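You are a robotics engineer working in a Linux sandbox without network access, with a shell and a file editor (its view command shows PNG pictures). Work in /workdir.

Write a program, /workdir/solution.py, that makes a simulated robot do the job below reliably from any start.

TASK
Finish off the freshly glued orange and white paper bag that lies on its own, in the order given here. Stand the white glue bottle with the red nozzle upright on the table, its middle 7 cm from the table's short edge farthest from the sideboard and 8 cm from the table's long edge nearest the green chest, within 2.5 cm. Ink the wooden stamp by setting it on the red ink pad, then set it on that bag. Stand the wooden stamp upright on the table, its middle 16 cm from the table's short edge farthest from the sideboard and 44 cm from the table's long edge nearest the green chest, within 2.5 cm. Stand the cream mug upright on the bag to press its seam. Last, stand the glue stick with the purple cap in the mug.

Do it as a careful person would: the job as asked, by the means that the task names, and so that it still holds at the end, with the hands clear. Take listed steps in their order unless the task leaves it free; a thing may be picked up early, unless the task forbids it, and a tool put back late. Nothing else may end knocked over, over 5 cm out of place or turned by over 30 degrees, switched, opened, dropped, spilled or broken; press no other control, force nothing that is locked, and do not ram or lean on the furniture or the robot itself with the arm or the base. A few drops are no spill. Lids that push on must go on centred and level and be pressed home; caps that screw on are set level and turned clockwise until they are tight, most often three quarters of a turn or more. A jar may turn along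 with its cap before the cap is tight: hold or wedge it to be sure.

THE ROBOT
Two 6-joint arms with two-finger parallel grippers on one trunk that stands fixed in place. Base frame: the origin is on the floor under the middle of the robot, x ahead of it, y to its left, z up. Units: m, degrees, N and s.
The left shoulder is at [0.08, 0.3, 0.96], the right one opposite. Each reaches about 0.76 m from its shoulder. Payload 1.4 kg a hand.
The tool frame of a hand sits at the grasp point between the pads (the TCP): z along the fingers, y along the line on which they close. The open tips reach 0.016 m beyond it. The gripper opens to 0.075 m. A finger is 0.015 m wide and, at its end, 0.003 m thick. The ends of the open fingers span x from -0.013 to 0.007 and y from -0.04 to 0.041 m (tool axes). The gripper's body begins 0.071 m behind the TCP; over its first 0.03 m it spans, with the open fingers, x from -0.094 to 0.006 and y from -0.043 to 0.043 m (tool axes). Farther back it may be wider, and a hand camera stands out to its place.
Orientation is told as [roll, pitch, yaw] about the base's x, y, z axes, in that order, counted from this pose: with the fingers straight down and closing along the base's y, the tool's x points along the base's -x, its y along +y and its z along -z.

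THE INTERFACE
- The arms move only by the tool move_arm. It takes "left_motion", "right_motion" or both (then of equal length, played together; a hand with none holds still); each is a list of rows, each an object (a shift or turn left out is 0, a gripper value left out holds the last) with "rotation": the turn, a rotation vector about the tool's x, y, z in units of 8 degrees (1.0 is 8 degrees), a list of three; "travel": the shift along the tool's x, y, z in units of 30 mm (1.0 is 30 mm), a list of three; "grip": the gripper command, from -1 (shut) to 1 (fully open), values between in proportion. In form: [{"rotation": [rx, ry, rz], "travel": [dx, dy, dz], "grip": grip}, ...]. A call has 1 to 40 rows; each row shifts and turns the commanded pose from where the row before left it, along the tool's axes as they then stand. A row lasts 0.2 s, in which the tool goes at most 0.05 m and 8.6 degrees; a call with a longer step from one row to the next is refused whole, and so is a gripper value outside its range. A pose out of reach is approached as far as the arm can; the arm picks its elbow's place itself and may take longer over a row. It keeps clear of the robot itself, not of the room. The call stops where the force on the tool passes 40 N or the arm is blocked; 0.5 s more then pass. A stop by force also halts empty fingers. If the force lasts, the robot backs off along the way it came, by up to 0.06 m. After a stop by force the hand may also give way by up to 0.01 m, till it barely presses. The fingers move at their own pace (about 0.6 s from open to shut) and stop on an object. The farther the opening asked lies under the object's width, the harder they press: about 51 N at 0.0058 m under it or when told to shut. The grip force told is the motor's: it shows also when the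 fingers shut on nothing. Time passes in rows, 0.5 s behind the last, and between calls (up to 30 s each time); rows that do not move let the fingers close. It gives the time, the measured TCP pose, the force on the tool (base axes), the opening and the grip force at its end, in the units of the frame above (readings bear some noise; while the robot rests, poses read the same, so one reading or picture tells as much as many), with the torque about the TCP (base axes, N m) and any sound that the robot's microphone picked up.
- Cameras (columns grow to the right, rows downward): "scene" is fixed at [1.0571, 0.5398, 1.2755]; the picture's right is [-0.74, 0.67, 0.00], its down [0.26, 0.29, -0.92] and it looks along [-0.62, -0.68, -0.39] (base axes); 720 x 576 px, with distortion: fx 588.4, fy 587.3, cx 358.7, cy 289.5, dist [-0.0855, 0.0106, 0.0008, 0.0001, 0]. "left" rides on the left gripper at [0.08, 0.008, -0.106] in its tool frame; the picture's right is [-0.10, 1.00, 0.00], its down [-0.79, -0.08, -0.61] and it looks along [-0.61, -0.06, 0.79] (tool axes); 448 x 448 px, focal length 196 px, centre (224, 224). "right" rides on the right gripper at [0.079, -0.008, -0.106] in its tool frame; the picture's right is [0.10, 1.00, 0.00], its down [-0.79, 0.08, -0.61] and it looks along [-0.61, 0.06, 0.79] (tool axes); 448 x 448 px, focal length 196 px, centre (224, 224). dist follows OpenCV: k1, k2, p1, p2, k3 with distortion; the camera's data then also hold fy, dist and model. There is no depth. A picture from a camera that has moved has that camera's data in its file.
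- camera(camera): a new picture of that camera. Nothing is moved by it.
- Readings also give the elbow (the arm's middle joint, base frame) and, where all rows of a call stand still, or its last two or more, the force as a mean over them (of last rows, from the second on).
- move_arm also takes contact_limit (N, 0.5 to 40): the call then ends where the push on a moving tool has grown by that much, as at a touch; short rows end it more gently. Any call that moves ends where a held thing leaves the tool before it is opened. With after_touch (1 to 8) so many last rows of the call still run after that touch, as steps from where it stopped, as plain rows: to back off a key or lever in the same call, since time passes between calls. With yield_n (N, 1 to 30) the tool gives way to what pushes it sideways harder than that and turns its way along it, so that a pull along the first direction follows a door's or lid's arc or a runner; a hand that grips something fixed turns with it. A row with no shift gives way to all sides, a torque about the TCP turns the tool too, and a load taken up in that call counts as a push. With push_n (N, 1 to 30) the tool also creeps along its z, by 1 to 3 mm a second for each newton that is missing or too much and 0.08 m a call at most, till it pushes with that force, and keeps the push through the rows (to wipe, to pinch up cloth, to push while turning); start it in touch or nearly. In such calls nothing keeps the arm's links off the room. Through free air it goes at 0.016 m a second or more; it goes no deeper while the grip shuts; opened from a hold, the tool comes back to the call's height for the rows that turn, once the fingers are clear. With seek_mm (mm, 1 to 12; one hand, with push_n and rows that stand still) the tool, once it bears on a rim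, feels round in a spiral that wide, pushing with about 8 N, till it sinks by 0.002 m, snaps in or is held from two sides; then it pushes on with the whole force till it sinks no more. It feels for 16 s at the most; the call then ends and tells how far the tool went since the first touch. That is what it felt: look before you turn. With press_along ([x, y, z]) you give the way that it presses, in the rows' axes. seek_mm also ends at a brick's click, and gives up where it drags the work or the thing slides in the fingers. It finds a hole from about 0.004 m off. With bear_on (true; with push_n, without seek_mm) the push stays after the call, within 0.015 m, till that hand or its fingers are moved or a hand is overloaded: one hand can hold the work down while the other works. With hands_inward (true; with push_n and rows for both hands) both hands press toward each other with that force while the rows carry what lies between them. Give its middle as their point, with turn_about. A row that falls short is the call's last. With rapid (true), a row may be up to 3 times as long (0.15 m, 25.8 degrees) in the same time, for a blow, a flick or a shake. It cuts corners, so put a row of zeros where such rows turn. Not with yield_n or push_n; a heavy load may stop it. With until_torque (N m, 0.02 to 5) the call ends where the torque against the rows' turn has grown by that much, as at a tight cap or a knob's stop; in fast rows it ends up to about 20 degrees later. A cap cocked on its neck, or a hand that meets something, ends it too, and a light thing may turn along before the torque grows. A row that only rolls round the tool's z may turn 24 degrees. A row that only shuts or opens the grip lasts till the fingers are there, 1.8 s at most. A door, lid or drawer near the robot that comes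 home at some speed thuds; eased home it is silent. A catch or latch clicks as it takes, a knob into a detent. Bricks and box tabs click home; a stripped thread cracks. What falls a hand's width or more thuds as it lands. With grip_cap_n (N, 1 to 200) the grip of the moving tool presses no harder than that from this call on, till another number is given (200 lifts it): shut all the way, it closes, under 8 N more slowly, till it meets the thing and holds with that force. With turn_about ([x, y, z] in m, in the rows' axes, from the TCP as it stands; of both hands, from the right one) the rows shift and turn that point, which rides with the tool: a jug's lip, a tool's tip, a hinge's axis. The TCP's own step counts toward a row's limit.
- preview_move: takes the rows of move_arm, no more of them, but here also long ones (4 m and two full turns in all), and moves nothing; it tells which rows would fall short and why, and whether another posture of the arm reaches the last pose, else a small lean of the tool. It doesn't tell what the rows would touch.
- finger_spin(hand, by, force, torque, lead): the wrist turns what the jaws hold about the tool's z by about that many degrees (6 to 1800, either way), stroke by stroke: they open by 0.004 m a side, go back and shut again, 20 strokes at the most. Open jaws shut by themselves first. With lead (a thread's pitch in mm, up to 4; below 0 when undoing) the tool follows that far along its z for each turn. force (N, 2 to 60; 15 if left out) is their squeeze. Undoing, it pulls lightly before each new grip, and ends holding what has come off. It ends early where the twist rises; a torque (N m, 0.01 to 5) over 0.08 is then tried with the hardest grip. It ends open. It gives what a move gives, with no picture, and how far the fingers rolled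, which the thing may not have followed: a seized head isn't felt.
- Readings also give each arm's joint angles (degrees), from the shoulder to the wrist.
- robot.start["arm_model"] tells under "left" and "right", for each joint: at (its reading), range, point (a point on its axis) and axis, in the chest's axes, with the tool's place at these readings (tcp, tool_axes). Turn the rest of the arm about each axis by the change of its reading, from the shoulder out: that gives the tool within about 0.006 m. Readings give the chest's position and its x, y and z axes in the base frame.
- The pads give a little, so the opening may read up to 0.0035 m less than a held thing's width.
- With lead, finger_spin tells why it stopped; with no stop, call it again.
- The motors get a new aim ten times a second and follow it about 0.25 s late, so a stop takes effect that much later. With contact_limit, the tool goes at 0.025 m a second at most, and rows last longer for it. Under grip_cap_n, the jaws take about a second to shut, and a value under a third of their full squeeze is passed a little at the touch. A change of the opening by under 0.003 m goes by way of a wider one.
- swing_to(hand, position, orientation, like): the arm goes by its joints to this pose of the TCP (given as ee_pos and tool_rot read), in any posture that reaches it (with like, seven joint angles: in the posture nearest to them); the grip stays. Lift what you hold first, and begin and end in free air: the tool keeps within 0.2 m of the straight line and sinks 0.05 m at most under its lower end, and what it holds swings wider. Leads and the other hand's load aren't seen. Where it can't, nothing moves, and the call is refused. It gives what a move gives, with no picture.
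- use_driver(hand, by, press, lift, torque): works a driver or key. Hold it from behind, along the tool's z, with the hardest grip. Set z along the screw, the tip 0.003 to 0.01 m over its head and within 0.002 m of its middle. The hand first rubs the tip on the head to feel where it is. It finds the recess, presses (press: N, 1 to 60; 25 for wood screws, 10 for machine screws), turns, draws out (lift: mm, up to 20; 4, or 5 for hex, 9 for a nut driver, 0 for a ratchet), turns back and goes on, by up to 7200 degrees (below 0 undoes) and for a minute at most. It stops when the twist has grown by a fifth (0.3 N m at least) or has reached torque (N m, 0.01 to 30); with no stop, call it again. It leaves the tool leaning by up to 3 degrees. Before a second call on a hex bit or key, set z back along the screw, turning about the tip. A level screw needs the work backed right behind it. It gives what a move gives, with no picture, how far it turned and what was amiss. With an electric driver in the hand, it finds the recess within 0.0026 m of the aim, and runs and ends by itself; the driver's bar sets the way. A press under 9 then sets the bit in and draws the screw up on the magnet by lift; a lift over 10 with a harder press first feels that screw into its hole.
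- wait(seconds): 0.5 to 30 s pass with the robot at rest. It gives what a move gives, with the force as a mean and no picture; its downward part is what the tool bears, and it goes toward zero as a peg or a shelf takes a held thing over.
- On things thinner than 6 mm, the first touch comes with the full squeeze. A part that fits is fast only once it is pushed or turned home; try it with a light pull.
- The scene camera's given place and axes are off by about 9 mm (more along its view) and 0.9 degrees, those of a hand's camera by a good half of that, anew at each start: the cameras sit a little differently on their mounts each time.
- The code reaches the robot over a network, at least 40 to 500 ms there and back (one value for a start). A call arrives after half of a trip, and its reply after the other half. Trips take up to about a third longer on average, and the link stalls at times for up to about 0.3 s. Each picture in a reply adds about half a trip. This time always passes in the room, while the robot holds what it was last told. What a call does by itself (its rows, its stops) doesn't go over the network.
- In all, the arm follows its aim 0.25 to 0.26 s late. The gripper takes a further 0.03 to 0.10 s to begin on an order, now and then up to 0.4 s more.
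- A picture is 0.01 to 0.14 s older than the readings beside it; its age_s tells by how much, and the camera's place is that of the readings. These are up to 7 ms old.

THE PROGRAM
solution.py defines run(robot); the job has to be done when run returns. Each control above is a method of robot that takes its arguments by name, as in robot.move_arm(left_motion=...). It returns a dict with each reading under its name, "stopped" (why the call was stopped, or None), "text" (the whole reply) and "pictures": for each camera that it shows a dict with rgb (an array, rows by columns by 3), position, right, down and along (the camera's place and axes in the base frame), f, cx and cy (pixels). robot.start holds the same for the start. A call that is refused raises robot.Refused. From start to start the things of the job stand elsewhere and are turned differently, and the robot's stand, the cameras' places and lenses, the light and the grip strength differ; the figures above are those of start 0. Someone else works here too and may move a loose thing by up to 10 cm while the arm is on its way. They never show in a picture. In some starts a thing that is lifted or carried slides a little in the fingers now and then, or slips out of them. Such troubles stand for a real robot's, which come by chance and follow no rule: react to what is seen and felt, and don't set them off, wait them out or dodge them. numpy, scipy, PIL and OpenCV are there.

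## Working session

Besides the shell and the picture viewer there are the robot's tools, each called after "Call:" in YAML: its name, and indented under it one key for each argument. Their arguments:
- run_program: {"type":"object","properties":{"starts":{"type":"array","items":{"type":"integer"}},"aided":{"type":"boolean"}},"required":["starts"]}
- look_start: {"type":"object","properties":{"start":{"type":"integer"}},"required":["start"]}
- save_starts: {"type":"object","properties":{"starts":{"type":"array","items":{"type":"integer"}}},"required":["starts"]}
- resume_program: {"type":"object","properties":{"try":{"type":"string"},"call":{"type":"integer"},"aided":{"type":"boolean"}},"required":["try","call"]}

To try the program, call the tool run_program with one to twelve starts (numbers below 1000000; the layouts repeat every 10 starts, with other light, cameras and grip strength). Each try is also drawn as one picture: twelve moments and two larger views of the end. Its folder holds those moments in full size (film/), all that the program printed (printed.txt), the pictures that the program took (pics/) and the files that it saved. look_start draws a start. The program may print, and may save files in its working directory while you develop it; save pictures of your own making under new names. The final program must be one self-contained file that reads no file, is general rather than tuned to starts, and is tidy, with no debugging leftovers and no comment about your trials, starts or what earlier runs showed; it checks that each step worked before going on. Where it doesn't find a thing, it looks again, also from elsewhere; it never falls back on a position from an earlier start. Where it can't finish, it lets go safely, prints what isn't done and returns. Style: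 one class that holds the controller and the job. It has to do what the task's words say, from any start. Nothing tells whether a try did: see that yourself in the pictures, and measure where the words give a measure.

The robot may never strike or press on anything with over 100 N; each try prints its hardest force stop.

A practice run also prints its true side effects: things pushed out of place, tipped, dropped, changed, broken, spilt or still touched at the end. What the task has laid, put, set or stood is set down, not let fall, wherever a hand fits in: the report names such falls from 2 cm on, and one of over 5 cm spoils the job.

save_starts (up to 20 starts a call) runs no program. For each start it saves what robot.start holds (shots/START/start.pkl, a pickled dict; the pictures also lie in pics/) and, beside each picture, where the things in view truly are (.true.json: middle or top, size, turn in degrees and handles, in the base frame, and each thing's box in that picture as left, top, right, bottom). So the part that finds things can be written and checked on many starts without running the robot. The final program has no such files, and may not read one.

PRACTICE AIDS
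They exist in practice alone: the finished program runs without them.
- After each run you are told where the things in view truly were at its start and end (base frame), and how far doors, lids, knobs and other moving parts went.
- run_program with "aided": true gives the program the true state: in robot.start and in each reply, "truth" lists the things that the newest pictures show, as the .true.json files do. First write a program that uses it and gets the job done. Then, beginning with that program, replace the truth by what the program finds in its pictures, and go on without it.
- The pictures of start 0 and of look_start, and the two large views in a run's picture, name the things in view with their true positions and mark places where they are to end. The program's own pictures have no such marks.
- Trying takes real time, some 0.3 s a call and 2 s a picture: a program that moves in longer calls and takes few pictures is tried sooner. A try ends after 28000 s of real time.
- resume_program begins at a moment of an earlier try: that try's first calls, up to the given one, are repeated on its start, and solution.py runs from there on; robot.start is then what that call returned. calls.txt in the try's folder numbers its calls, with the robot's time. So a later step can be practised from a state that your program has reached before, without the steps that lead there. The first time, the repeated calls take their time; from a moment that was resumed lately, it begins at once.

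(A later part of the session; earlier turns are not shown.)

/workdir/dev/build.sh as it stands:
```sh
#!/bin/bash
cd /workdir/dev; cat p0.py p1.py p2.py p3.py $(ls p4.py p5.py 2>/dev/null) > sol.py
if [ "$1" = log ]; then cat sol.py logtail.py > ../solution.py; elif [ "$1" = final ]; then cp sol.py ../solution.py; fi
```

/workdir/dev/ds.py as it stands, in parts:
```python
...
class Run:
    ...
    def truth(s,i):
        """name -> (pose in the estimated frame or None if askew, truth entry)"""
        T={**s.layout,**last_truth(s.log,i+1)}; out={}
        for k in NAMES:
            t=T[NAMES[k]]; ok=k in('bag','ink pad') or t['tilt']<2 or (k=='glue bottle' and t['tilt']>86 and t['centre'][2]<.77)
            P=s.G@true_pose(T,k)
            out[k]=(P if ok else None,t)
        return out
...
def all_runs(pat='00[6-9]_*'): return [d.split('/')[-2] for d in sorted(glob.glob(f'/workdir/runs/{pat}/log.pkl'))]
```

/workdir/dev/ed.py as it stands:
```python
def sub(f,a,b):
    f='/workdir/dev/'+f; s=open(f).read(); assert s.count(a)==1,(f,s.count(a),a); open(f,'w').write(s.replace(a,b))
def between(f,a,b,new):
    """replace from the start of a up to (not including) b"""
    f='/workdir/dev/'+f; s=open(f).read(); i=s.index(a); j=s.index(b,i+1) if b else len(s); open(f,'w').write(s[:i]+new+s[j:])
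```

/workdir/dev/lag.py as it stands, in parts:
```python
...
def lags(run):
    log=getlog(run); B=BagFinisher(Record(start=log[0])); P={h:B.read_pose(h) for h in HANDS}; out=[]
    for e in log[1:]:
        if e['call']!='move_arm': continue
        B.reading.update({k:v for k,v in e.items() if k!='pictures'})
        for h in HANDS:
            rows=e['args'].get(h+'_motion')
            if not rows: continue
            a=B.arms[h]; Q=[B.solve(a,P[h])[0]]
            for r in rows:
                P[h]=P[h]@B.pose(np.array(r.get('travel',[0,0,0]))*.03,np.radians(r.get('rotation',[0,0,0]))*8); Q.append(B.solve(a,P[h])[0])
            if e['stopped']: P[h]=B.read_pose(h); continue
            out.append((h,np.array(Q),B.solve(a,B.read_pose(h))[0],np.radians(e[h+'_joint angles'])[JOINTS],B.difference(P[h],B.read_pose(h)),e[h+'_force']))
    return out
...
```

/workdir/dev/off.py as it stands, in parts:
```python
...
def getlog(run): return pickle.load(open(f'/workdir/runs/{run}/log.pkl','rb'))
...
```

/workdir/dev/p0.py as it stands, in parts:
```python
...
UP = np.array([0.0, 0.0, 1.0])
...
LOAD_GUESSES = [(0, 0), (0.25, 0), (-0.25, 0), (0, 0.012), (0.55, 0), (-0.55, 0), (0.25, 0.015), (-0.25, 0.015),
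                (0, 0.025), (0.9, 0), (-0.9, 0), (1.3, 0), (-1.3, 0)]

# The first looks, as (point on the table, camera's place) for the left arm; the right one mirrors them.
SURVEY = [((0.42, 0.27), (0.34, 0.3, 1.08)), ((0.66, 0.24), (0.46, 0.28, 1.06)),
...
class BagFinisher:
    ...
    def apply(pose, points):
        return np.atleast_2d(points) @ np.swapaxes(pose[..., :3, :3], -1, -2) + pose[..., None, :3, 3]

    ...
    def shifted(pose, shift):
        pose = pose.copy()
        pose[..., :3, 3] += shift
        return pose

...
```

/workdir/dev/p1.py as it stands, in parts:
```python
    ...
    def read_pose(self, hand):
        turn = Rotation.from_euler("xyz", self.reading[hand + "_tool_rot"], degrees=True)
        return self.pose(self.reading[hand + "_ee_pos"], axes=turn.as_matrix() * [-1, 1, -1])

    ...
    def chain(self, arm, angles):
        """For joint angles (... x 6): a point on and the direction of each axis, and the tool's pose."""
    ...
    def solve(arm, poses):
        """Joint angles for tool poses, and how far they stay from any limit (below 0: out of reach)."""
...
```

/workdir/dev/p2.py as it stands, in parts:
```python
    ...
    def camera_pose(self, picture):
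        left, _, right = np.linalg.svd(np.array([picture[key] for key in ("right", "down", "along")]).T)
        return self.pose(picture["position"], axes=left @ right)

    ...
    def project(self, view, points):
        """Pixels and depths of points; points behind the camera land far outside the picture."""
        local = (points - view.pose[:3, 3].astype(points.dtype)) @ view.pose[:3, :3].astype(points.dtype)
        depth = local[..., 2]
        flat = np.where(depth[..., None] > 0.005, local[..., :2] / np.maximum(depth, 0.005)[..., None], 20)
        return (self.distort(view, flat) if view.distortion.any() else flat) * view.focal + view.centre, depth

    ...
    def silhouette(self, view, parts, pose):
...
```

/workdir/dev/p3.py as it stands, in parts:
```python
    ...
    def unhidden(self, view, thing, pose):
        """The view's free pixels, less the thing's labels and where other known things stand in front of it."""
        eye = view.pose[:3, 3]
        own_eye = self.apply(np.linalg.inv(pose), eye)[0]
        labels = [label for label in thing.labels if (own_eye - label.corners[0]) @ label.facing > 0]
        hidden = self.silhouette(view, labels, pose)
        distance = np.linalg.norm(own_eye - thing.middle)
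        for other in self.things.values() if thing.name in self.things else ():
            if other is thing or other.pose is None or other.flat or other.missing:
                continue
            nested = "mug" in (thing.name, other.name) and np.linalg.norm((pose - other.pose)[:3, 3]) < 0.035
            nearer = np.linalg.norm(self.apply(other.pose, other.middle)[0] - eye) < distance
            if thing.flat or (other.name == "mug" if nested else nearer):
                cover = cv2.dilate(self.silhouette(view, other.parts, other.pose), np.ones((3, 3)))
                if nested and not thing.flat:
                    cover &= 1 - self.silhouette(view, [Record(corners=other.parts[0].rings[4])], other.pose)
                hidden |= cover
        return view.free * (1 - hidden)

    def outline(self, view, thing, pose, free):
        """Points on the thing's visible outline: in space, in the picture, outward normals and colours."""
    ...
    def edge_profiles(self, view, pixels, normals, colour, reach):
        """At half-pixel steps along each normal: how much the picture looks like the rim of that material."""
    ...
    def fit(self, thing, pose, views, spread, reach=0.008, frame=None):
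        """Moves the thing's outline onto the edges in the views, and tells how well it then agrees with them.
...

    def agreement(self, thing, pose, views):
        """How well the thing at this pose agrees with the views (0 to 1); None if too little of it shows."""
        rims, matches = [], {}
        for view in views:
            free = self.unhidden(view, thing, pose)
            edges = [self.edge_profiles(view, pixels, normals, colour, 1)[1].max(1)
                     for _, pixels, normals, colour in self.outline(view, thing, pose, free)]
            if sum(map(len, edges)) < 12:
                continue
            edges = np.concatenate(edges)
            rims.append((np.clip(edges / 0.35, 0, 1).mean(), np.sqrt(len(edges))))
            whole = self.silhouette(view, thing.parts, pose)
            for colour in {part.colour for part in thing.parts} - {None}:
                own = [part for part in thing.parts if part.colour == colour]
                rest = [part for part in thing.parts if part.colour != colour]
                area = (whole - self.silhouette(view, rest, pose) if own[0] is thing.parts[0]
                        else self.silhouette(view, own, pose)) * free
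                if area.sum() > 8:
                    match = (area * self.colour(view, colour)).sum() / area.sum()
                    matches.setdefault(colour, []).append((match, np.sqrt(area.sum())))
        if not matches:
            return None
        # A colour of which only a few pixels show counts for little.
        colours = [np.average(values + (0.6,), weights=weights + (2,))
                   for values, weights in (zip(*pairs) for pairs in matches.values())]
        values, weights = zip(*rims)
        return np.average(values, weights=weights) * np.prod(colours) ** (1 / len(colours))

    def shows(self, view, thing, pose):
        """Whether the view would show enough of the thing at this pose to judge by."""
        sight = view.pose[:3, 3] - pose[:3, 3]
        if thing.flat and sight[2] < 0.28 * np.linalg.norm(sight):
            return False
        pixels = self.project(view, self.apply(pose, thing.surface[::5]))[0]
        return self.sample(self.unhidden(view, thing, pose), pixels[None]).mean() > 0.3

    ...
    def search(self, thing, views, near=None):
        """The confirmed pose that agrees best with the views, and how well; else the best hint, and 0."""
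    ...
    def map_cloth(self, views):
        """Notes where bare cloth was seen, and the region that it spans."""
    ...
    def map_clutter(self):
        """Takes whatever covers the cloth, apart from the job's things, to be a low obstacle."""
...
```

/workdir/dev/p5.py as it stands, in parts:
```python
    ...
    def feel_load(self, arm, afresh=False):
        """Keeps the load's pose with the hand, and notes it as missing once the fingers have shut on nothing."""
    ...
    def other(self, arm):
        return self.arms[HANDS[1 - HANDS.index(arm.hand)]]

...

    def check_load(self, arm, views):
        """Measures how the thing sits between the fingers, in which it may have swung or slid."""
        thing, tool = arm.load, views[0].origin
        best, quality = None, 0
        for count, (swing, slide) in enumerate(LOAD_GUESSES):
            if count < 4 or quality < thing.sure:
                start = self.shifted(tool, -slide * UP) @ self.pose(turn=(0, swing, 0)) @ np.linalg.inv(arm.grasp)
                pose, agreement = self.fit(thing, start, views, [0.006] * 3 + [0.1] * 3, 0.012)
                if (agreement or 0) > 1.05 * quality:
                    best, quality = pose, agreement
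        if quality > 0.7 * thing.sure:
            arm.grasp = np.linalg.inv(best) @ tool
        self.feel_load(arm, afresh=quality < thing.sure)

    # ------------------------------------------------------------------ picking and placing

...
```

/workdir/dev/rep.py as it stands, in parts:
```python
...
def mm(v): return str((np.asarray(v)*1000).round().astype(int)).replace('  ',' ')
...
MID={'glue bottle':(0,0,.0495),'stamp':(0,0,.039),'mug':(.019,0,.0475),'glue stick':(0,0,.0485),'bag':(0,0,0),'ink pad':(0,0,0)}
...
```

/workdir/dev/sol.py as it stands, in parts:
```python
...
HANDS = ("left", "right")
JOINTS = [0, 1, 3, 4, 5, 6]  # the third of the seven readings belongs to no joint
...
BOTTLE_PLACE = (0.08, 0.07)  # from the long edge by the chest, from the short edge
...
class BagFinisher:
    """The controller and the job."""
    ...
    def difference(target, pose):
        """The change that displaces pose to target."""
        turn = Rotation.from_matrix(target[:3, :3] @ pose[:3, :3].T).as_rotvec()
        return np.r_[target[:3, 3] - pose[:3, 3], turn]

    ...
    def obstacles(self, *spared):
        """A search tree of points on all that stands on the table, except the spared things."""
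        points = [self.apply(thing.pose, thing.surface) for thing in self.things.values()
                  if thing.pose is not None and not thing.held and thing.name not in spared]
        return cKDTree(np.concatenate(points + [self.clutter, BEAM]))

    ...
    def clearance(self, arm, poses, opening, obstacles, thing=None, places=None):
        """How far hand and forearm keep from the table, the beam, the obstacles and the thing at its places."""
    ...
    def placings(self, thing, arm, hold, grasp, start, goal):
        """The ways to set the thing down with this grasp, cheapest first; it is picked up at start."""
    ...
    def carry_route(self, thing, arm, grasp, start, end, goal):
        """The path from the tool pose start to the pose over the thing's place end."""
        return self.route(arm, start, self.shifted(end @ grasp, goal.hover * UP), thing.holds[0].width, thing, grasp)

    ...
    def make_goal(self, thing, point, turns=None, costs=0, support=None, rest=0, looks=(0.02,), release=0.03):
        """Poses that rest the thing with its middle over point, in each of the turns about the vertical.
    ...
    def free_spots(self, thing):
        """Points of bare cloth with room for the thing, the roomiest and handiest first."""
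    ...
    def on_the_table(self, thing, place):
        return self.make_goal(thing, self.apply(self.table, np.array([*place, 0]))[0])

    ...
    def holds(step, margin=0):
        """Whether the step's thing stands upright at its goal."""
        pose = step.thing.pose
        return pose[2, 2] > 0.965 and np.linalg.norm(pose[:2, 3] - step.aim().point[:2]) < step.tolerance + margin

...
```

View /workdir/dev/a.png

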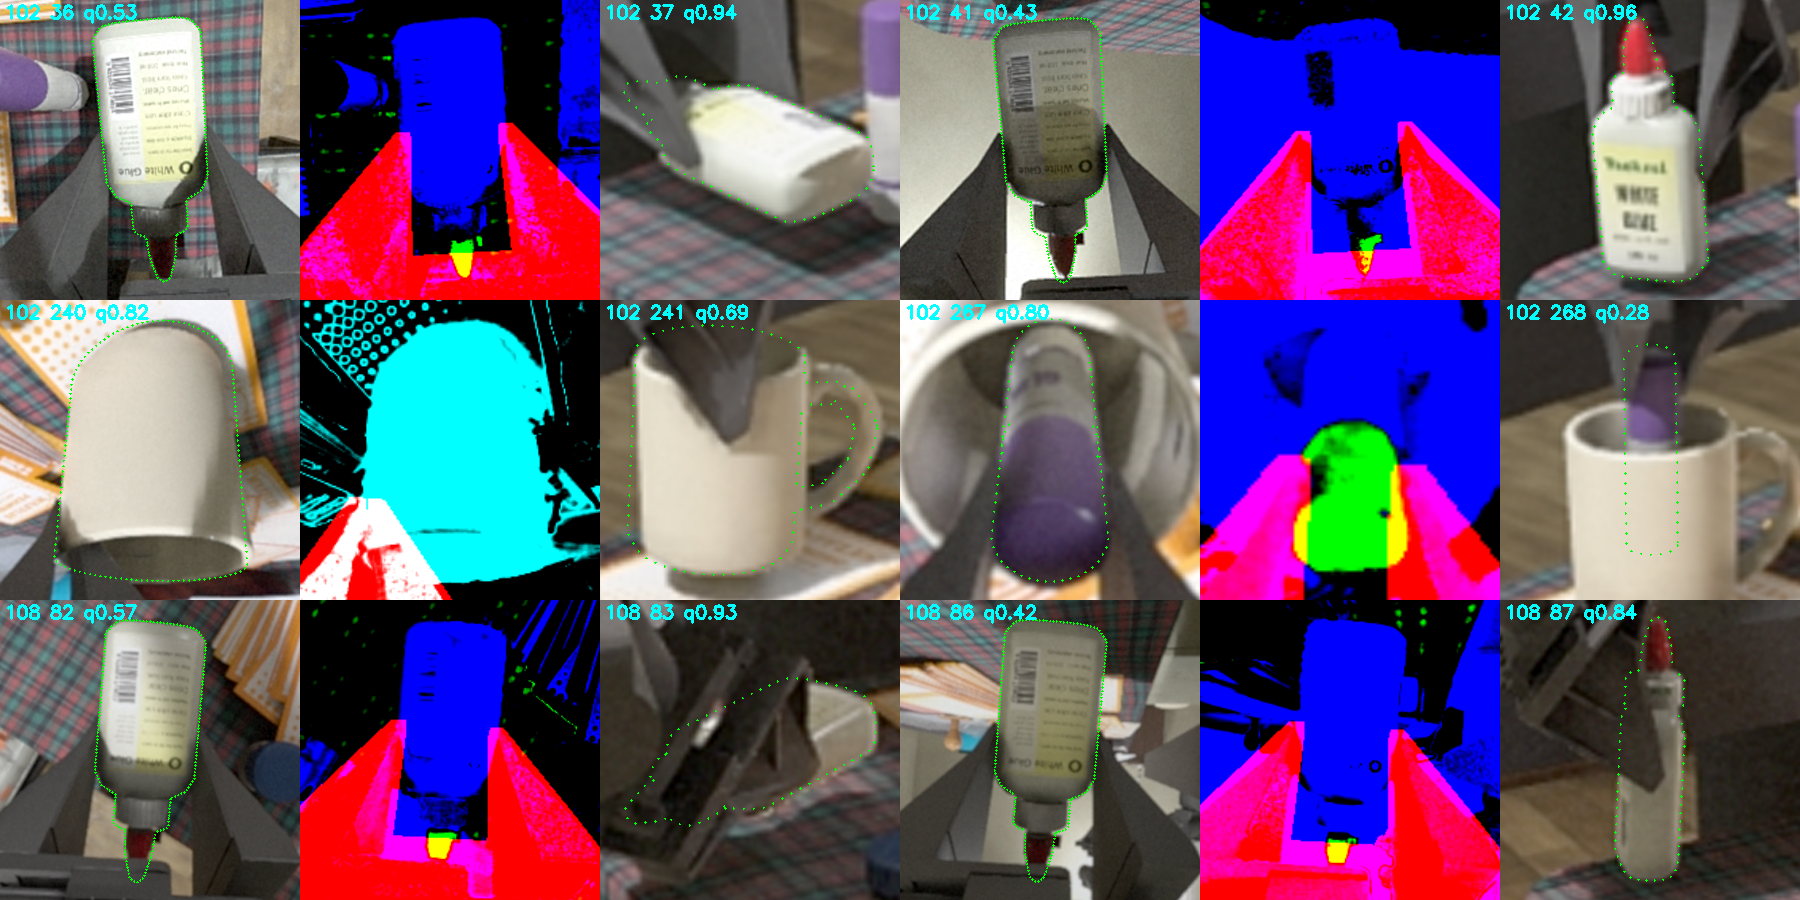

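```bash
cd /workdir/dev && python - <<'E'
from ed import *
between('p3.py','    def agreement(','    def shows(','''    def colour_areas(self, view, thing, pose, free):
        """For each of the thing's colours of which a fair share shows: the pixels that should have it."""
        groups = [[part for part in thing.parts if part.colour == colour]
                  for colour in {part.colour for part in thing.parts} - {None}]
        for parts in sorted(groups, key=lambda parts: self.project(view, self.apply(pose, parts[0].corners))[1].mean()):
            whole = self.silhouette(view, parts, pose)
            area, free = whole * free, (1 - whole) * free
            if area.sum() > max(8, 0.3 * whole.sum() * (parts[0] is not thing.parts[0])):
                yield parts[0].colour, area

    def agreement(self, thing, pose, views):
        """How well the thing at this pose agrees with the views (0 to 1); None if too little of it shows."""
        rims, matches = [], {part.colour: [(0.7, 2)] for part in thing.parts if part.colour}
        for view in views:
            free = self.unhidden(view, thing, pose)
            edges = [self.edge_profiles(view, pixels, normals, colour, 1)[1].max(1)
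                     for _, pixels, normals, colour in self.outline(view, thing, pose, free)]
            if sum(map(len, edges)) >= 12:
                edges = np.concatenate(edges)
                rims.append((np.clip(edges / 0.35, 0, 1).mean(), np.sqrt(len(edges))))
                for colour, area in self.colour_areas(view, thing, pose, free):
                    matches[colour].append(((area * self.colour(view, colour)).sum() / area.sum(), np.sqrt(area.sum())))

        def mean(pairs):
            return np.average([value for value, _ in pairs], weights=[weight for _, weight in pairs])

        return mean(rims) * np.prod([mean(pairs) for pairs in matches.values()]) ** (1 / len(matches)) if rims else None

''')
sub('p3.py','''            nested = "mug" in (thing.name, other.name) and np.linalg.norm((pose - other.pose)[:3, 3]) < 0.035''','''            nested = "mug" in (thing.name, other.name) and np.linalg.norm((pose - other.pose)[:2, 3]) < 0.035''')
between('p5.py','    def check_load(','    # ------------------------------------------------------------------ picking','''    def check_load(self, arm, views):
        """Measures how the thing sits between the fingers, in which it may have swung or slid."""
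        thing, tool = arm.load, views[0].origin
        best, quality = None, 0
        for count, (swing, slide) in enumerate(LOAD_GUESSES):
            if quality < (0.85 if count < 4 else 0.7):
                start = self.shifted(tool, -slide * UP) @ self.pose(turn=(0, swing, 0)) @ np.linalg.inv(arm.grasp)
                pose, agreement = self.fit(thing, start, views, LOAD_SPREAD, 0.012, tool)
                if (agreement or 0) > 1.08 * quality:
                    best, quality = pose, agreement
        if quality > 0.7 * thing.sure:
            arm.grasp = np.linalg.inv(best) @ tool
        self.feel_load(arm, afresh=quality < thing.sure)

''')
sub('p0.py','''(-1.3, 0)]
''','''(-1.3, 0)]
LOAD_SPREAD = [0.005, 0.002, 0.005, 0.04, 0.12, 0.06]  # how far off each guess may be, in the tool's axes
''')
E
./build.sh; cat > t16.py <<'E'
from ds import *
# check_load on logged pictures, from the logged grasp and from grasps that are off as after a slide or swing
res={}; rng=np.random.default_rng(0)
for run in sys.argv[1:] or all_runs():
    R=Run(run); B=R.B; B.feel_load=lambda *a,**k:0
    for j,n in enumerate(R.notes):
        if n['name']!='check_load': continue
        tv=[m for m in R.notes[:j] if m['name']=='take_view'][-2:]; h=tv[0]['r']['cam']; G=tv[0]['grasps'][h]; k=n['thing'] or tv[0]['thing']
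        if k is None or G is None or n['grasps'][h] is None: continue
        V=[R.view(m['n']-1) for m in tv]; t=B.things[k]; tr=R.truth(V[1].i)[k][1]
        for nm,x in B.things.items(): x.pose=n['poses'][nm]
        tool=V[0].origin; arm=B.arms[h]; arm.load=t
        for nm,sw,sl in (('same',0,0),('small',rng.uniform(-.25,.25),rng.uniform(0,.012)),('big',rng.uniform(-.7,.7),rng.uniform(0,.025))):
            arm.grasp=np.linalg.inv(B.pose(turn=(0,-sw,0))@np.linalg.inv(tool)@B.shifted(tool,sl*UP)@np.linalg.inv(G)); t0=time.time(); B.check_load(arm,V); P=tool@np.linalg.inv(arm.grasp); q=B.agreement(t,P,V)
            e=B.apply(P,np.array(MID[k]))[0]-B.apply(R.G,np.array(tr['centre']))[0]; dt=np.degrees(np.arccos(min(P[2,2],1)))-tr['tilt']
            res.setdefault((k,nm),[]).append((np.linalg.norm(e[:2])*1000,abs(e[2])*1000,abs(dt),q or 0,time.time()-t0))
            if abs(dt)>5 or np.linalg.norm(e)>.008: print(run[-3:],n['n'],k,nm,f'{sw:.2f} {sl:.3f} q{q or 0:.2f} {mm(e)} t{dt:.0f}')
np.set_printoptions(precision=2)
for key,x in res.items(): x=np.array(x); print(*key,len(x),'med',np.median(x,0),'max',x.max(0)[:3],'qmin',x[:,3].min().round(2))
E
export OMP_NUM_THREADS=1 OPENBLAS_NUM_THREADS=1; timeout 550 python t16.py
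```

```text
100 94 stamp big -0.28 0.011 q0.89 [2 1 0] t9
100 167 stamp big 0.70 0.025 q0.46 [ 0 -1 2] t20
102 115 stamp big -0.57 0.015 q0.78 [-2 0 0] t10
102 136 stamp big -0.42 0.024 q0.86 [-1 -4 -2] t11
102 242 mug big 0.67 0.024 q0.51 [-2 -1 8] t14
102 263 glue stick small -0.18 0.012 q0.79 [-4 2 7] t3
102 263 glue stick big 0.55 0.021 q0.73 [-3 2 19] t17
102 266 glue stick big 0.42 0.023 q0.81 [ 1 -4 4] t12
102 269 glue stick small -0.12 0.006 q0.76 [-5 1 8] t-0
102 269 glue stick big -0.08 0.023 q0.78 [-6 1 10] t0
108 34 glue stick big -0.64 0.021 q0.71 [ 0 3 20] t14
108 84 glue bottle big -0.02 0.024 q0.72 [2 0 5] t-6
glue bottle same 14 med [2.1  0.96 0.61 0.79 0.19] max [2.87 3.02 2.07] qmin 0.68
glue bottle small 14 med [2.1  1.01 0.56 0.78 0.12] max [2.93 3.21 2.41] qmin 0.69
glue bottle big 14 med [2.08 1.05 0.67 0.78 0.14] max [2.96 5.15 5.84] qmin 0.6
stamp same 22 med [2.23 0.61 0.83 0.88 0.1 ] max [3.76 1.81 3.59] qmin 0.75
stamp small 22 med [2.47 0.6  0.91 0.88 0.04] max [3.7  1.6  3.18] qmin 0.76
stamp big 22 med [2.13 0.57 1.03 0.87 0.07] max [ 3.98  1.77 20.18] qmin 0.46
mug same 3 med [1.2  1.27 1.26 0.93 0.12] max [4.09 1.82 3.93] qmin 0.78
mug small 3 med [1.29 1.66 1.19 0.94 0.05] max [4.01 1.97 1.83] qmin 0.79
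mug big 3 med [1.17 2.52 1.38 0.93 0.31] max [ 2.06  7.69 14.21] qmin 0.51
glue stick same 5 med [1.79 0.76 0.21 0.84 0.16] max [3.17 3.16 0.62] qmin 0.8
glue stick small 5 med [2.98 2.35 0.4  0.82 0.1 ] max [5.47 8.43 2.59] qmin 0.76
glue stick big 5 med [ 3.28  9.73 11.55  0.78  0.17] max [ 6.25 20.04 17.14] qmin 0.71
```

```bash
cd /workdir/dev && python - <<'E'
from ed import *
sub('p5.py','''        if quality > 0.7 * thing.sure:
            arm.grasp = np.linalg.inv(best) @ tool''','''        if quality > 0.7 * thing.sure:
            arm.grasp = np.linalg.inv(self.fit(thing, best, views, LOAD_SPREAD, 0.006, tool)[0]) @ tool''')
E
./build.sh; cat > t18.py <<'E'
from ds import *
# per move: the aim's integrated shift against the shift that was read
run,lo,hi=sys.argv[1],int(sys.argv[2]),int(sys.argv[3]); log=getlog(run); B=BagFinisher(Record(start=log[0])); notes=log[0]['notes']; cmd={h:B.arms[h].command for h in HANDS}
for i,e in enumerate(log):
    if e['call']!='move_arm': continue
    h='left' if 'left_motion' in e['args'] else 'right'; arm=B.arms[h]; r0=B.read_pose(h); c0=cmd[h]
    for row in e['args'][h+'_motion']: cmd[h]=cmd[h]@B.pose(np.array(row.get('travel',[0,0,0]))*.03,np.radians(np.array(row.get('rotation',[0,0,0]))*8))
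    B.reading.update({k:v for k,v in e.items() if k!='pictures'}); r=B.read_pose(h)
    if e['stopped']: cmd[h]=r
    if lo<=i<=hi:
        a,s=B.solve(arm,np.array([r,cmd[h]])); m=[n for n in notes if n['name']=='move_to' and n['n']==i+1]
        print(i,h[0],len(e['args'][h+'_motion']),'aim',mm((cmd[h]-c0)[:3,3]),'went',mm((r-r0)[:3,3]),'lead',mm((cmd[h]-r)[:3,3]),np.degrees(a[1]-a[0]),'slack',s.round(2).tolist(),'F',e[h+'_force'],*([m[0]['r'][0],mm(m[0]['r'][1][:3])] if m else []))
E
export OMP_NUM_THREADS=1 OPENBLAS_NUM_THREADS=1; timeout 550 python t18.py 007_start104 138 172 | sed 's/  */ /g'
```

```text
139 r 3 aim [ -1 5 -35] went [ 0 2 -35] lead [-2 3 -4] [ 0.4 0.8 -0. -0.4 -0.4 0.2] slack [0.63, 0.63] F [-3.7, -0.1, 2.8] True [-1 1 0]
142 r 2 aim [0 0 0] went [-2 1 -3] lead [-1 2 -1] [ 0.2 0.3 -0. -0.4 -0.2 0.5] slack [0.63, 0.63] F [-2.3, -0.2, -0.1]
143 r 3 aim [ 4 1 42] went [ 0 0 34] lead [3 3 7] [ 0.2 -0.7 -0.4 -0.3 -0.2 0.4] slack [0.61, 0.61] F [0.4, -0.7, -3.1] True [0 0 1]
146 r 18 aim [ 333 -112 -12] went [ 335 -107 3] lead [ 1 -2 -9] [-0.1 1. -0. -0.8 0.6 0.4] slack [0.12, 0.12] F [-0.8, -0.1, 1.9]
147 r 2 aim [ -4 -1 -25] went [ -2 -2 -25] lead [ 0 -1 -9] [-0. 0.6 0.8 -1.4 0.2 0.2] slack [0.14, 0.15] F [1.5, 0.0, 0.8]
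148 r 1 aim [ 1 2 10] went [-3 2 -7] lead [ 4 -1 8] [-0.1 -0.5 -0. -0.9 -0.1 -0. ] slack [0.15, 0.15] F [-2.3, -0.4, -0.7] False [ 4 -1 15]
149 r 2 aim [ 1 0 34] went [ 0 -1 20] lead [ 6 0 22] [-0.1 -1.5 -0.7 -0. -0.2 0.1] slack [0.13, 0.13] F [-1.5, -0.7, -3.7]
150 r 1 aim [-1 1 9] went [ 2 1 14] lead [ 2 1 17] [ 0.1 -1.5 0.1 -0.1 0. 0.1] slack [0.13, 0.13] F [6.0, 1.5, -2.8] True [-2 0 -4]
151 r 1 aim [ 1 -1 -13] went [4 0 2] lead [0 0 1] [ 0.1 -0.7 1.4 -1.2 0.2 -0.1] slack [0.13, 0.14] F [2.0, 0.6, 0.2]
152 r 3 aim [ -6 -2 -43] went [ -5 -1 -33] lead [-1 0 -8] [ 0.1 0.5 0.7 -0.9 0.3 0. ] slack [0.15, 0.16] F [-4.1, -0.1, 1.2]
153 r 2 aim [ 6 1 16] went [ 1 -1 2] lead [3 1 6] [ 0.1 -0.1 -0.6 -0.2 0.3 0.1] slack [0.15, 0.15] F [1.1, 1.0, -1.2] False [ 3 1 10]
154 r 2 aim [ 1 0 30] went [-3 -1 13] lead [ 7 2 23] [ 0.1 -0.8 -2.5 1.2 0.4 0.1] slack [0.14, 0.12] F [5.0, 1.3, -3.2]
155 r 1 aim [ 2 1 13] went [ 3 2 16] lead [ 6 0 21] [ 0.1 -0.6 -2.3 0.9 0.5 0.2] slack [0.13, 0.12] F [-7.4, -1.0, -2.5] True [ 0 -1 -3]
156 r 1 aim [ 0 -1 -21] went [ 5 -2 6] lead [ 1 2 -6] [ 0.2 1. -0.6 -0.3 0.2 0.3] slack [0.13, 0.12] F [1.7, 0.2, 1.4]
157 r 3 aim [ -5 3 -35] went [ -4 2 -35] lead [ 0 3 -6] [ 0.1 0.7 0.1 -0.8 -0.3 0.3] slack [0.14, 0.14] F [-5.9, -1.7, 3.1]
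158 r 1 aim [ 3 0 13] went [-2 1 -5] lead [ 5 1 13] [-0. -0.4 -1.2 0.1 -0.1 0.2] slack [0.16, 0.15] F [10.0, 1.2, -3.0] False [ 4 -1 16]
159 r 2 aim [ 1 0 35] went [ 0 0 27] lead [ 6 1 20] [-0. -1. -1.2 0.1 -0.1 0.2] slack [0.13, 0.12] F [-4.1, -0.7, -3.2] True [0 0 4]
160 r 1 aim [ 4 -2 4] went [ 4 -1 5] lead [ 6 0 19] [-0.1 -1.2 -0.5 -0.6 0. -0.1] slack [0.13, 0.13] F [1.0, -0.4, -1.7]
161 r 3 aim [ -4 0 -38] went [ 0 -1 -16] lead [ 3 1 -2] [ 0. 0.9 -1. -0.1 0. -0. ] slack [0.15, 0.15] F [-14.4, -2.3, 1.5] True [0 1 0]
164 r 3 aim [ 0 -1 -22] went [ 1 1 -21] lead [ 1 -1 -3] [-0.1 0.9 -1.3 0.5 0.2 -0.3] slack [0.14, 0.13] F [-16.0, -2.0, 1.0]
165 r 2 aim [ 0 -1 10] went [ 1 -1 1] lead [ 1 -2 6] [-0.1 -0.5 -0.2 0.3 0.5 -0.2] slack [0.13, 0.13] F [1.4, 1.7, -1.1]
166 r 1 aim [-1 -1 4] went [0 0 1] lead [ 0 -3 9] [-0.1 -1.4 0.9 0. 0.7 -0.2] slack [0.13, 0.14] F [15.8, 3.0, -3.0]
167 r 1 aim [-1 -1 3] went [-5 -3 0] lead [ 3 -2 12] [-0.1 -0.6 -1. 0.7 0.4 -0.2] slack [0.15, 0.15] F [15.5, 2.8, -2.6]
168 r 1 aim [ 2 3 -8] went [2 1 4] lead [ 3 1 -1] [ 0. 1.2 -2.3 1. -0. -0. ] slack [0.14, 0.13] F [-16.1, -3.0, -0.1] True [ 2 1 -1]
169 r 3 aim [ -2 0 -14] went [ 0 0 -7] lead [ 1 0 -8] [-0. 1.4 -1.3 0.3 -0. -0. ] slack [0.14, 0.13] F [-12.5, -2.3, 2.8]
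170 r 2 aim [ 0 0 -6] went [3 1 0] lead [ -2 -1 -14] [-0. 1.4 -0.3 -0. 0. -0. ] slack [0.14, 0.14] F [-7.7, -0.8, 2.1]
171 r 2 aim [0 0 0] went [0 1 1] lead [ -2 -2 -15] [-0.1 1.6 -0.4 0. -0.1 -0.1] slack [0.14, 0.14] F [-0.1, -0.7, 0.1]
172 r 7 aim [-48 4 91] went [-51 -2 65] lead [ 0 4 10] [ 0.4 -1. 0. 0.2 0.5 0.5] slack [0.3, 0.3] F [8.8, 0.2, -0.8] True [-3 1 0]
```

```bash
cd /workdir/dev && cat > t19.py <<'E'
from ds import *
rows=[]; tm={}
for run in all_runs():
    log=getlog(run); B=BagFinisher(Record(start=log[0]))
    for i,e in enumerate(log[:-2]):
        if e['call']!='move_arm': continue
        h='left' if 'left_motion' in e['args'] else 'right'; arm=B.arms[h]; B.reading.update({k:v for k,v in e.items() if k!='pictures'}); r=B.read_pose(h)
        f=log[i+1]
        if f['call']=='camera' and f['args']['camera']==h:
            c=B.camera_pose(f['pictures'][h])@np.linalg.inv(arm.given_mount); rows.append((np.linalg.norm(r[:2,3]-arm.base[:2]),np.linalg.norm((c-r)[:3,3])*1000,len(e['args'][h+'_motion'])))
    print(run,[k for k in log[24] if k not in('pictures',)][:12] if log[24]['call']=='camera' else '', log[-1].get('t'), sum(len(e['args'].get('left_motion') or e['args'].get('right_motion') or []) for e in log if e['call']=='move_arm'),'rows',sum(e['call']=='camera' for e in log),'pics',len(log),'calls')
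rows=np.array(rows)
for lo,hi in ((0,.3),(.3,.4),(.4,.5),(.5,.6),(.6,.9)):
    x=rows[(rows[:,0]>lo)&(rows[:,0]<=hi)]; print(lo,len(x),np.percentile(x[:,1],[50,90,100]))
log=getlog('007_start104'); print([(e['call'][0],len(e['args'].get('right_motion',[])),e.get('t')) for e in log[143:166]])
for run in all_runs('007*'):
    notes=getlog(run)[0]['notes']; print(run,{k:round(sum(n['time'] for n in notes if n['name']==k)) for k in ('take_view','fit','search','plan_next','move_to','travel','carry','survey','attempt')})
E
export OMP_NUM_THREADS=1 OPENBLAS_NUM_THREADS=1; timeout 550 python t19.py
```

```text
006_start7 ['stopped', 'taken', 'truth', 'call', 'args', 'text'] 496.3 642 rows 108 pics 285 calls
007_start100 ['stopped', 'taken', 'truth', 'call', 'args', 'text'] 397.8 874 rows 92 pics 231 calls
007_start102 ['stopped', 'taken', 'truth', 'call', 'args', 'text'] 423.3 886 rows 119 pics 282 calls
007_start104  397.7 918 rows 102 pics 248 calls
007_start108 ['stopped', 'taken', 'truth', 'call', 'args', 'text'] 702.3 892 rows 89 pics 187 calls
0 34 [0.7 1.2 1.4]
0.3 63 [0.8 1.5 2.1]
0.4 68 [0.7 1.3 2.9]
0.5 60 [0.6 1.2 1.6]
0.6 63 [0.8 1.1 1.6]
[('m', 3, 219.4), ('c', 0, None), ('c', 0, None), ('m', 18, 226.4), ('m', 2, 227.5), ('m', 1, 228.3), ('m', 2, 229.4), ('m', 1, 230.3), ('m', 1, 231.2), ('m', 3, 232.5), ('m', 2, 233.6), ('m', 2, 234.6), ('m', 1, 235.5), ('m', 1, 236.4), ('m', 3, 237.7), ('m', 1, 238.7), ('m', 2, 239.8), ('m', 1, 240.7), ('m', 3, 242.2), ('c', 0, None), ('c', 0, None), ('m', 3, 245.6), ('m', 2, 246.6)]
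007_start100 {'take_view': 226, 'fit': 17, 'search': 22, 'plan_next': 24, 'move_to': 243, 'travel': 354, 'carry': 147, 'survey': 147, 'attempt': 1067}
007_start102 {'take_view': 301, 'fit': 21, 'search': 23, 'plan_next': 24, 'move_to': 336, 'travel': 261, 'carry': 250, 'survey': 153, 'attempt': 1251}
007_start104 {'take_view': 245, 'fit': 19, 'search': 29, 'plan_next': 9, 'move_to': 281, 'travel': 419, 'carry': 196, 'survey': 203, 'attempt': 759}
007_start108 {'take_view': 248, 'fit': 13, 'search': 22, 'plan_next': 405, 'move_to': 132, 'travel': 1093, 'carry': 117, 'survey': 153, 'attempt': 2012}
```

```bash
cd /workdir/dev && cat > t20.py <<'E'
from ds import *
np.set_printoptions(precision=2)
run,lo,hi=sys.argv[1],int(sys.argv[2]),int(sys.argv[3]); log=getlog(run); B=BagFinisher(Record(start=log[0])); cmd={h:B.arms[h].command for h in HANDS}; D=[]; idle=[]; last={}
for i,e in enumerate(log):
    if e['call']!='move_arm': continue
    h='left' if 'left_motion' in e['args'] else 'right'; arm=B.arms[h]; c0=cmd[h]
    for row in e['args'][h+'_motion']: cmd[h]=cmd[h]@B.pose(np.array(row.get('travel',[0,0,0]))*.03,np.radians(np.array(row.get('rotation',[0,0,0]))*8))
    B.reading.update({k:v for k,v in e.items() if k!='pictures'}); r=B.read_pose(h); q=np.radians(e[h+'_joint angles'])[JOINTS]
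    o=HANDS[1-HANDS.index(h)]; idle.append(np.r_[np.array(e[o+'_ee_pos'])*1000,e[o+'_tool_rot'],np.array(e[o+'_joint angles'])[JOINTS]]*(1 if 140<i<200 else np.nan))
    if e['stopped']: cmd[h]=r
    D.append(B.difference(B.chain(arm,q)[2],r)); a=B.solve(arm,np.array([r,cmd[h],c0]))[0]
    if lo<=i<=hi: print(i,'ik-q',np.degrees(a[0]-q)[1:4],'daim',np.degrees(a[1]-a[2])[1:4],'dq',np.degrees(q-last[h])[1:4],'lead',np.degrees(a[1]-q)[1:4])
    last[h]=q
D=np.array(D); print(D[:,:3].mean(0)*1000,D[:,:3].std(0)*1000,np.degrees(D[:,3:].std(0))); print(np.nanstd(idle,0))
E
export OMP_NUM_THREADS=1 OPENBLAS_NUM_THREADS=1; timeout 550 python t20.py 007_start104 146 171 | sed 's/  */ /g'
```

```text
146 ik-q [ 0.03 -0.07 -0.04] daim [ 44.23 -69.12 -8.89] dq [ 42.5 -69.4 -8.4] lead [ 0.99 -0.08 -0.87]
147 ik-q [-0.07 0.12 -0.13] daim [ 0.92 3.71 -4.12] dq [ 1.4 2.7 -3.5] lead [ 0.51 0.94 -1.5 ]
148 ik-q [-0.06 0.24 -0.11] daim [-1.15 0.66 -0.48] dq [-0.1 1.4 -1. ] lead [-0.54 0.2 -0.97]
149 ik-q [ 0.16 -0.28 0.21] daim [-1.86 -3.99 5.65] dq [-1.1 -2.8 4.5] lead [-1.3 -0.99 0.18]
150 ik-q [-0.01 -0.04 -0.02] daim [-1.1 0.34 0.46] dq [-0.9 -0.7 0.8] lead [-1.51 0.05 -0.16]
151 ik-q [ 0. -0.02 -0.01] daim [ 0.88 1.34 -2.33] dq [ 0.1 0. -1.3] lead [-0.72 1.39 -1.19]
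152 ik-q [ 0.05 -0.13 0.15] daim [ 2.81 2.98 -3.6 ] dq [ 1.5 3.8 -4. ] lead [ 0.58 0.57 -0.79]
153 ik-q [ 0.11 -0.23 0.11] daim [-0.7 -1.41 0.57] dq [-0.1 0. -0.1] lead [-0.01 -0.85 -0.11]
154 ik-q [-0.03 0.08 -0.06] daim [-1.59 -3.55 4.9 ] dq [-0.8 -2. 3.7] lead [-0.8 -2.4 1.09]
155 ik-q [ 0.14 -0.17 0.1 ] daim [-0.68 -1.16 0.91] dq [-1. -1.1 1. ] lead [-0.47 -2.46 1. ]
156 ik-q [-0.05 0.12 -0.08] daim [ 1.59 1.08 -1.87] dq [ 0.2 -0.9 -0.5] lead [ 0.91 -0.48 -0.38]
157 ik-q [ 0.19 -0.27 0.17] daim [ 2.05 3.07 -3.66] dq [ 2.1 2.8 -3.4] lead [ 0.86 -0.21 -0.63]
158 ik-q [-0.01 0.11 -0.04] daim [-1.38 0.55 -0.48] dq [-0.1 1.4 -1.2] lead [-0.42 -1.06 0.09]
159 ik-q [-0.03 0.05 0.04] daim [-1.95 -4.03 5.78] dq [-1.3 -3.9 5.7] lead [-1.07 -1.18 0.17]
160 ik-q [ 0.07 -0.06 0.06] daim [-0.5 1.17 -2.3 ] dq [-0.4 0.5 -1.6] lead [-1.18 -0.52 -0.53]
161 ik-q [ 0.07 -0.17 0.15] daim [ 2.62 2.4 -3.27] dq [ 0.5 3.1 -3.9] lead [ 0.94 -1.21 0.1 ]
164 ik-q [-0.03 0.12 -0.07] daim [ 3.38 -2.72 1.18] dq [ 3.4 -2.8 0.8] lead [ 0.92 -1.13 0.48]
165 ik-q [ 0.11 -0.13 0.06] daim [-1.39 0.82 -0.08] dq [-0.1 0. 0. ] lead [-0.37 -0.31 0.4 ]
166 ik-q [ 0.15 -0.16 0.16] daim [-0.95 1.07 -0.21] dq [-0.1 0. 0. ] lead [-1.22 0.76 0.19]
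167 ik-q [ 0.08 -0.13 0.15] daim [-0.89 1.09 -0.3 ] dq [-1.6 3. -1. ] lead [-0.51 -1.15 0.89]
168 ik-q [ 0.09 -0.07 0.07] daim [ 2.14 -2.7 1.18] dq [ 0.3 -1.5 1. ] lead [ 1.33 -2.35 1.06]
169 ik-q [ 0.12 -0.19 0.15] daim [ 1.01 0.79 -1.15] dq [ 0.8 -0.1 -0.5] lead [ 1.54 -1.46 0.41]
170 ik-q [ 0.11 -0.18 0.04] daim [ 0.49 0.4 -0.89] dq [ 0.5 -0.6 -0.5] lead [ 1.53 -0.46 0.02]
171 ik-q [ 0.08 -0.01 0.01] daim [0. 0. 0.] dq [-0.1 -0.1 0. ] lead [ 1.63 -0.36 0.02]
[-0.02 0.08 0.04] [0.22 0.3 0.32] [0.04 0.05 0.05]
[ 4.18 219.05 4.9 1.32 0.81 18.42 0.74 0.35 0.77 1.01 0.12 0.42]
```

```bash
cd /workdir/dev && cat > t21.py <<'E'
from ds import *
def state(R,n):
    B=R.B
    for k,t in B.things.items(): t.pose=n['poses'][k].copy(); t.held=False
    B.map_cloth(R.survey); 
    for k,t in B.things.items(): t.pose=R.n0['poses'][k].copy()
    B.map_clutter()
    for k,t in B.things.items(): t.pose=n['poses'][k].copy()
    return B
if __name__=='__main__':
    R=Run('007_start104'); n=[n for n in R.notes if n['name']=='carry' and n['n']>=212][0]; print(mm(n['poses']['mug'][:3,3]), {k:mm(p[:3,3]) for k,p in n['poses'].items()}); print([mm(m['poses']['mug'][:3,3]) for m in R.notes if m['name']=='check_load' and m['n']==212])
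    B=R.B
    for g in ([216,217],[219,220],[219,223,224],[223,227,228]):
        for k,t in B.things.items(): t.pose=n['poses'][k].copy()
        t=B.things['mug']; t.missing=True; t0=time.time(); P,q=B.search(t,[R.view(i) for i in g],B.apply(t.pose,t.middle)[0]); print(g,round(q,2),mm(B.apply(P,np.array(MID['mug']))[0]-B.apply(R.G,np.array([.619,-.229,.8]))[0]),np.degrees(np.arccos(min(P[2,2],1))).round(),round(time.time()-t0,1))
    R=Run('007_start108'); n=[n for n in R.notes if n['name']=='carry' and n['r'] is None][0]; B=state(R,n); h=[h for h in HANDS if n['grasps'][h] is not None][0]; arm=B.arms[h]; t=B.things['glue bottle']; t.held=True; G=n['grasps'][h]; tool=n['tools'][h]
    print(n['n'],h,mm(tool[:3,3]),mm(G[:3,3]),G[:3,2].round(2).tolist(),mm(B.apply(t.pose,t.surface)[:,2].min()))
    for goal in [B.on_the_table(t,BOTTLE_PLACE)]+[B.make_goal(t,s,rest=r) for r in (0,1) for s in B.free_spots(t)[:4]]:
        pl=B.placings(t,arm,t.holds[0],G,t.pose,goal); print(mm(goal.point),len(goal.poses),len(pl),[B.carry_route(t,arm,G,tool,p.pose,goal) is not None for p in pl[:8]])
    print('clear',B.clearance(arm,tool[None],.053,B.obstacles(t.name)),B.solve(arm,tool)[1])
E
export OMP_NUM_THREADS=1 OPENBLAS_NUM_THREADS=1; timeout 550 python t21.py
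```

```text
[ 555 -219 817] {'glue stick': '[ 477 -290 750]', 'glue bottle': '[ 362 -303 751]', 'stamp': '[ 728 -217 750]', 'mug': '[ 555 -219 817]', 'ink pad': '[652 -88 763]', 'bag': '[ 384 -106 752]'}
['[ 722 -342 778]']
[216, 217] 0 [-15 -7 -3] 0.0 0.7
[219, 220] 0.75 [-2 -1 2] 2.0 1.1
[219, 223, 224] 0 [-10 -32 -2] 0.0 1.3
[223, 227, 228] 0.85 [-2 -1 0] 1.0 1.4
89 right [ 259 -245 847] [-2 -4 64] [0.02, -0.62, -0.78] 781
[ 266 -242 750] 24 0 []
[430 60 750] 24 0 []
[ 520 -240 750] 24 0 []
[310 60 750] 24 0 []
[ 340 -160 750] 24 0 []
[430 60 750] 2 0 []
[ 520 -240 750] 2 0 []
[310 60 750] 3 0 []
[ 340 -160 750] 4 0 []
clear [0.] 0.3864042387967901
```

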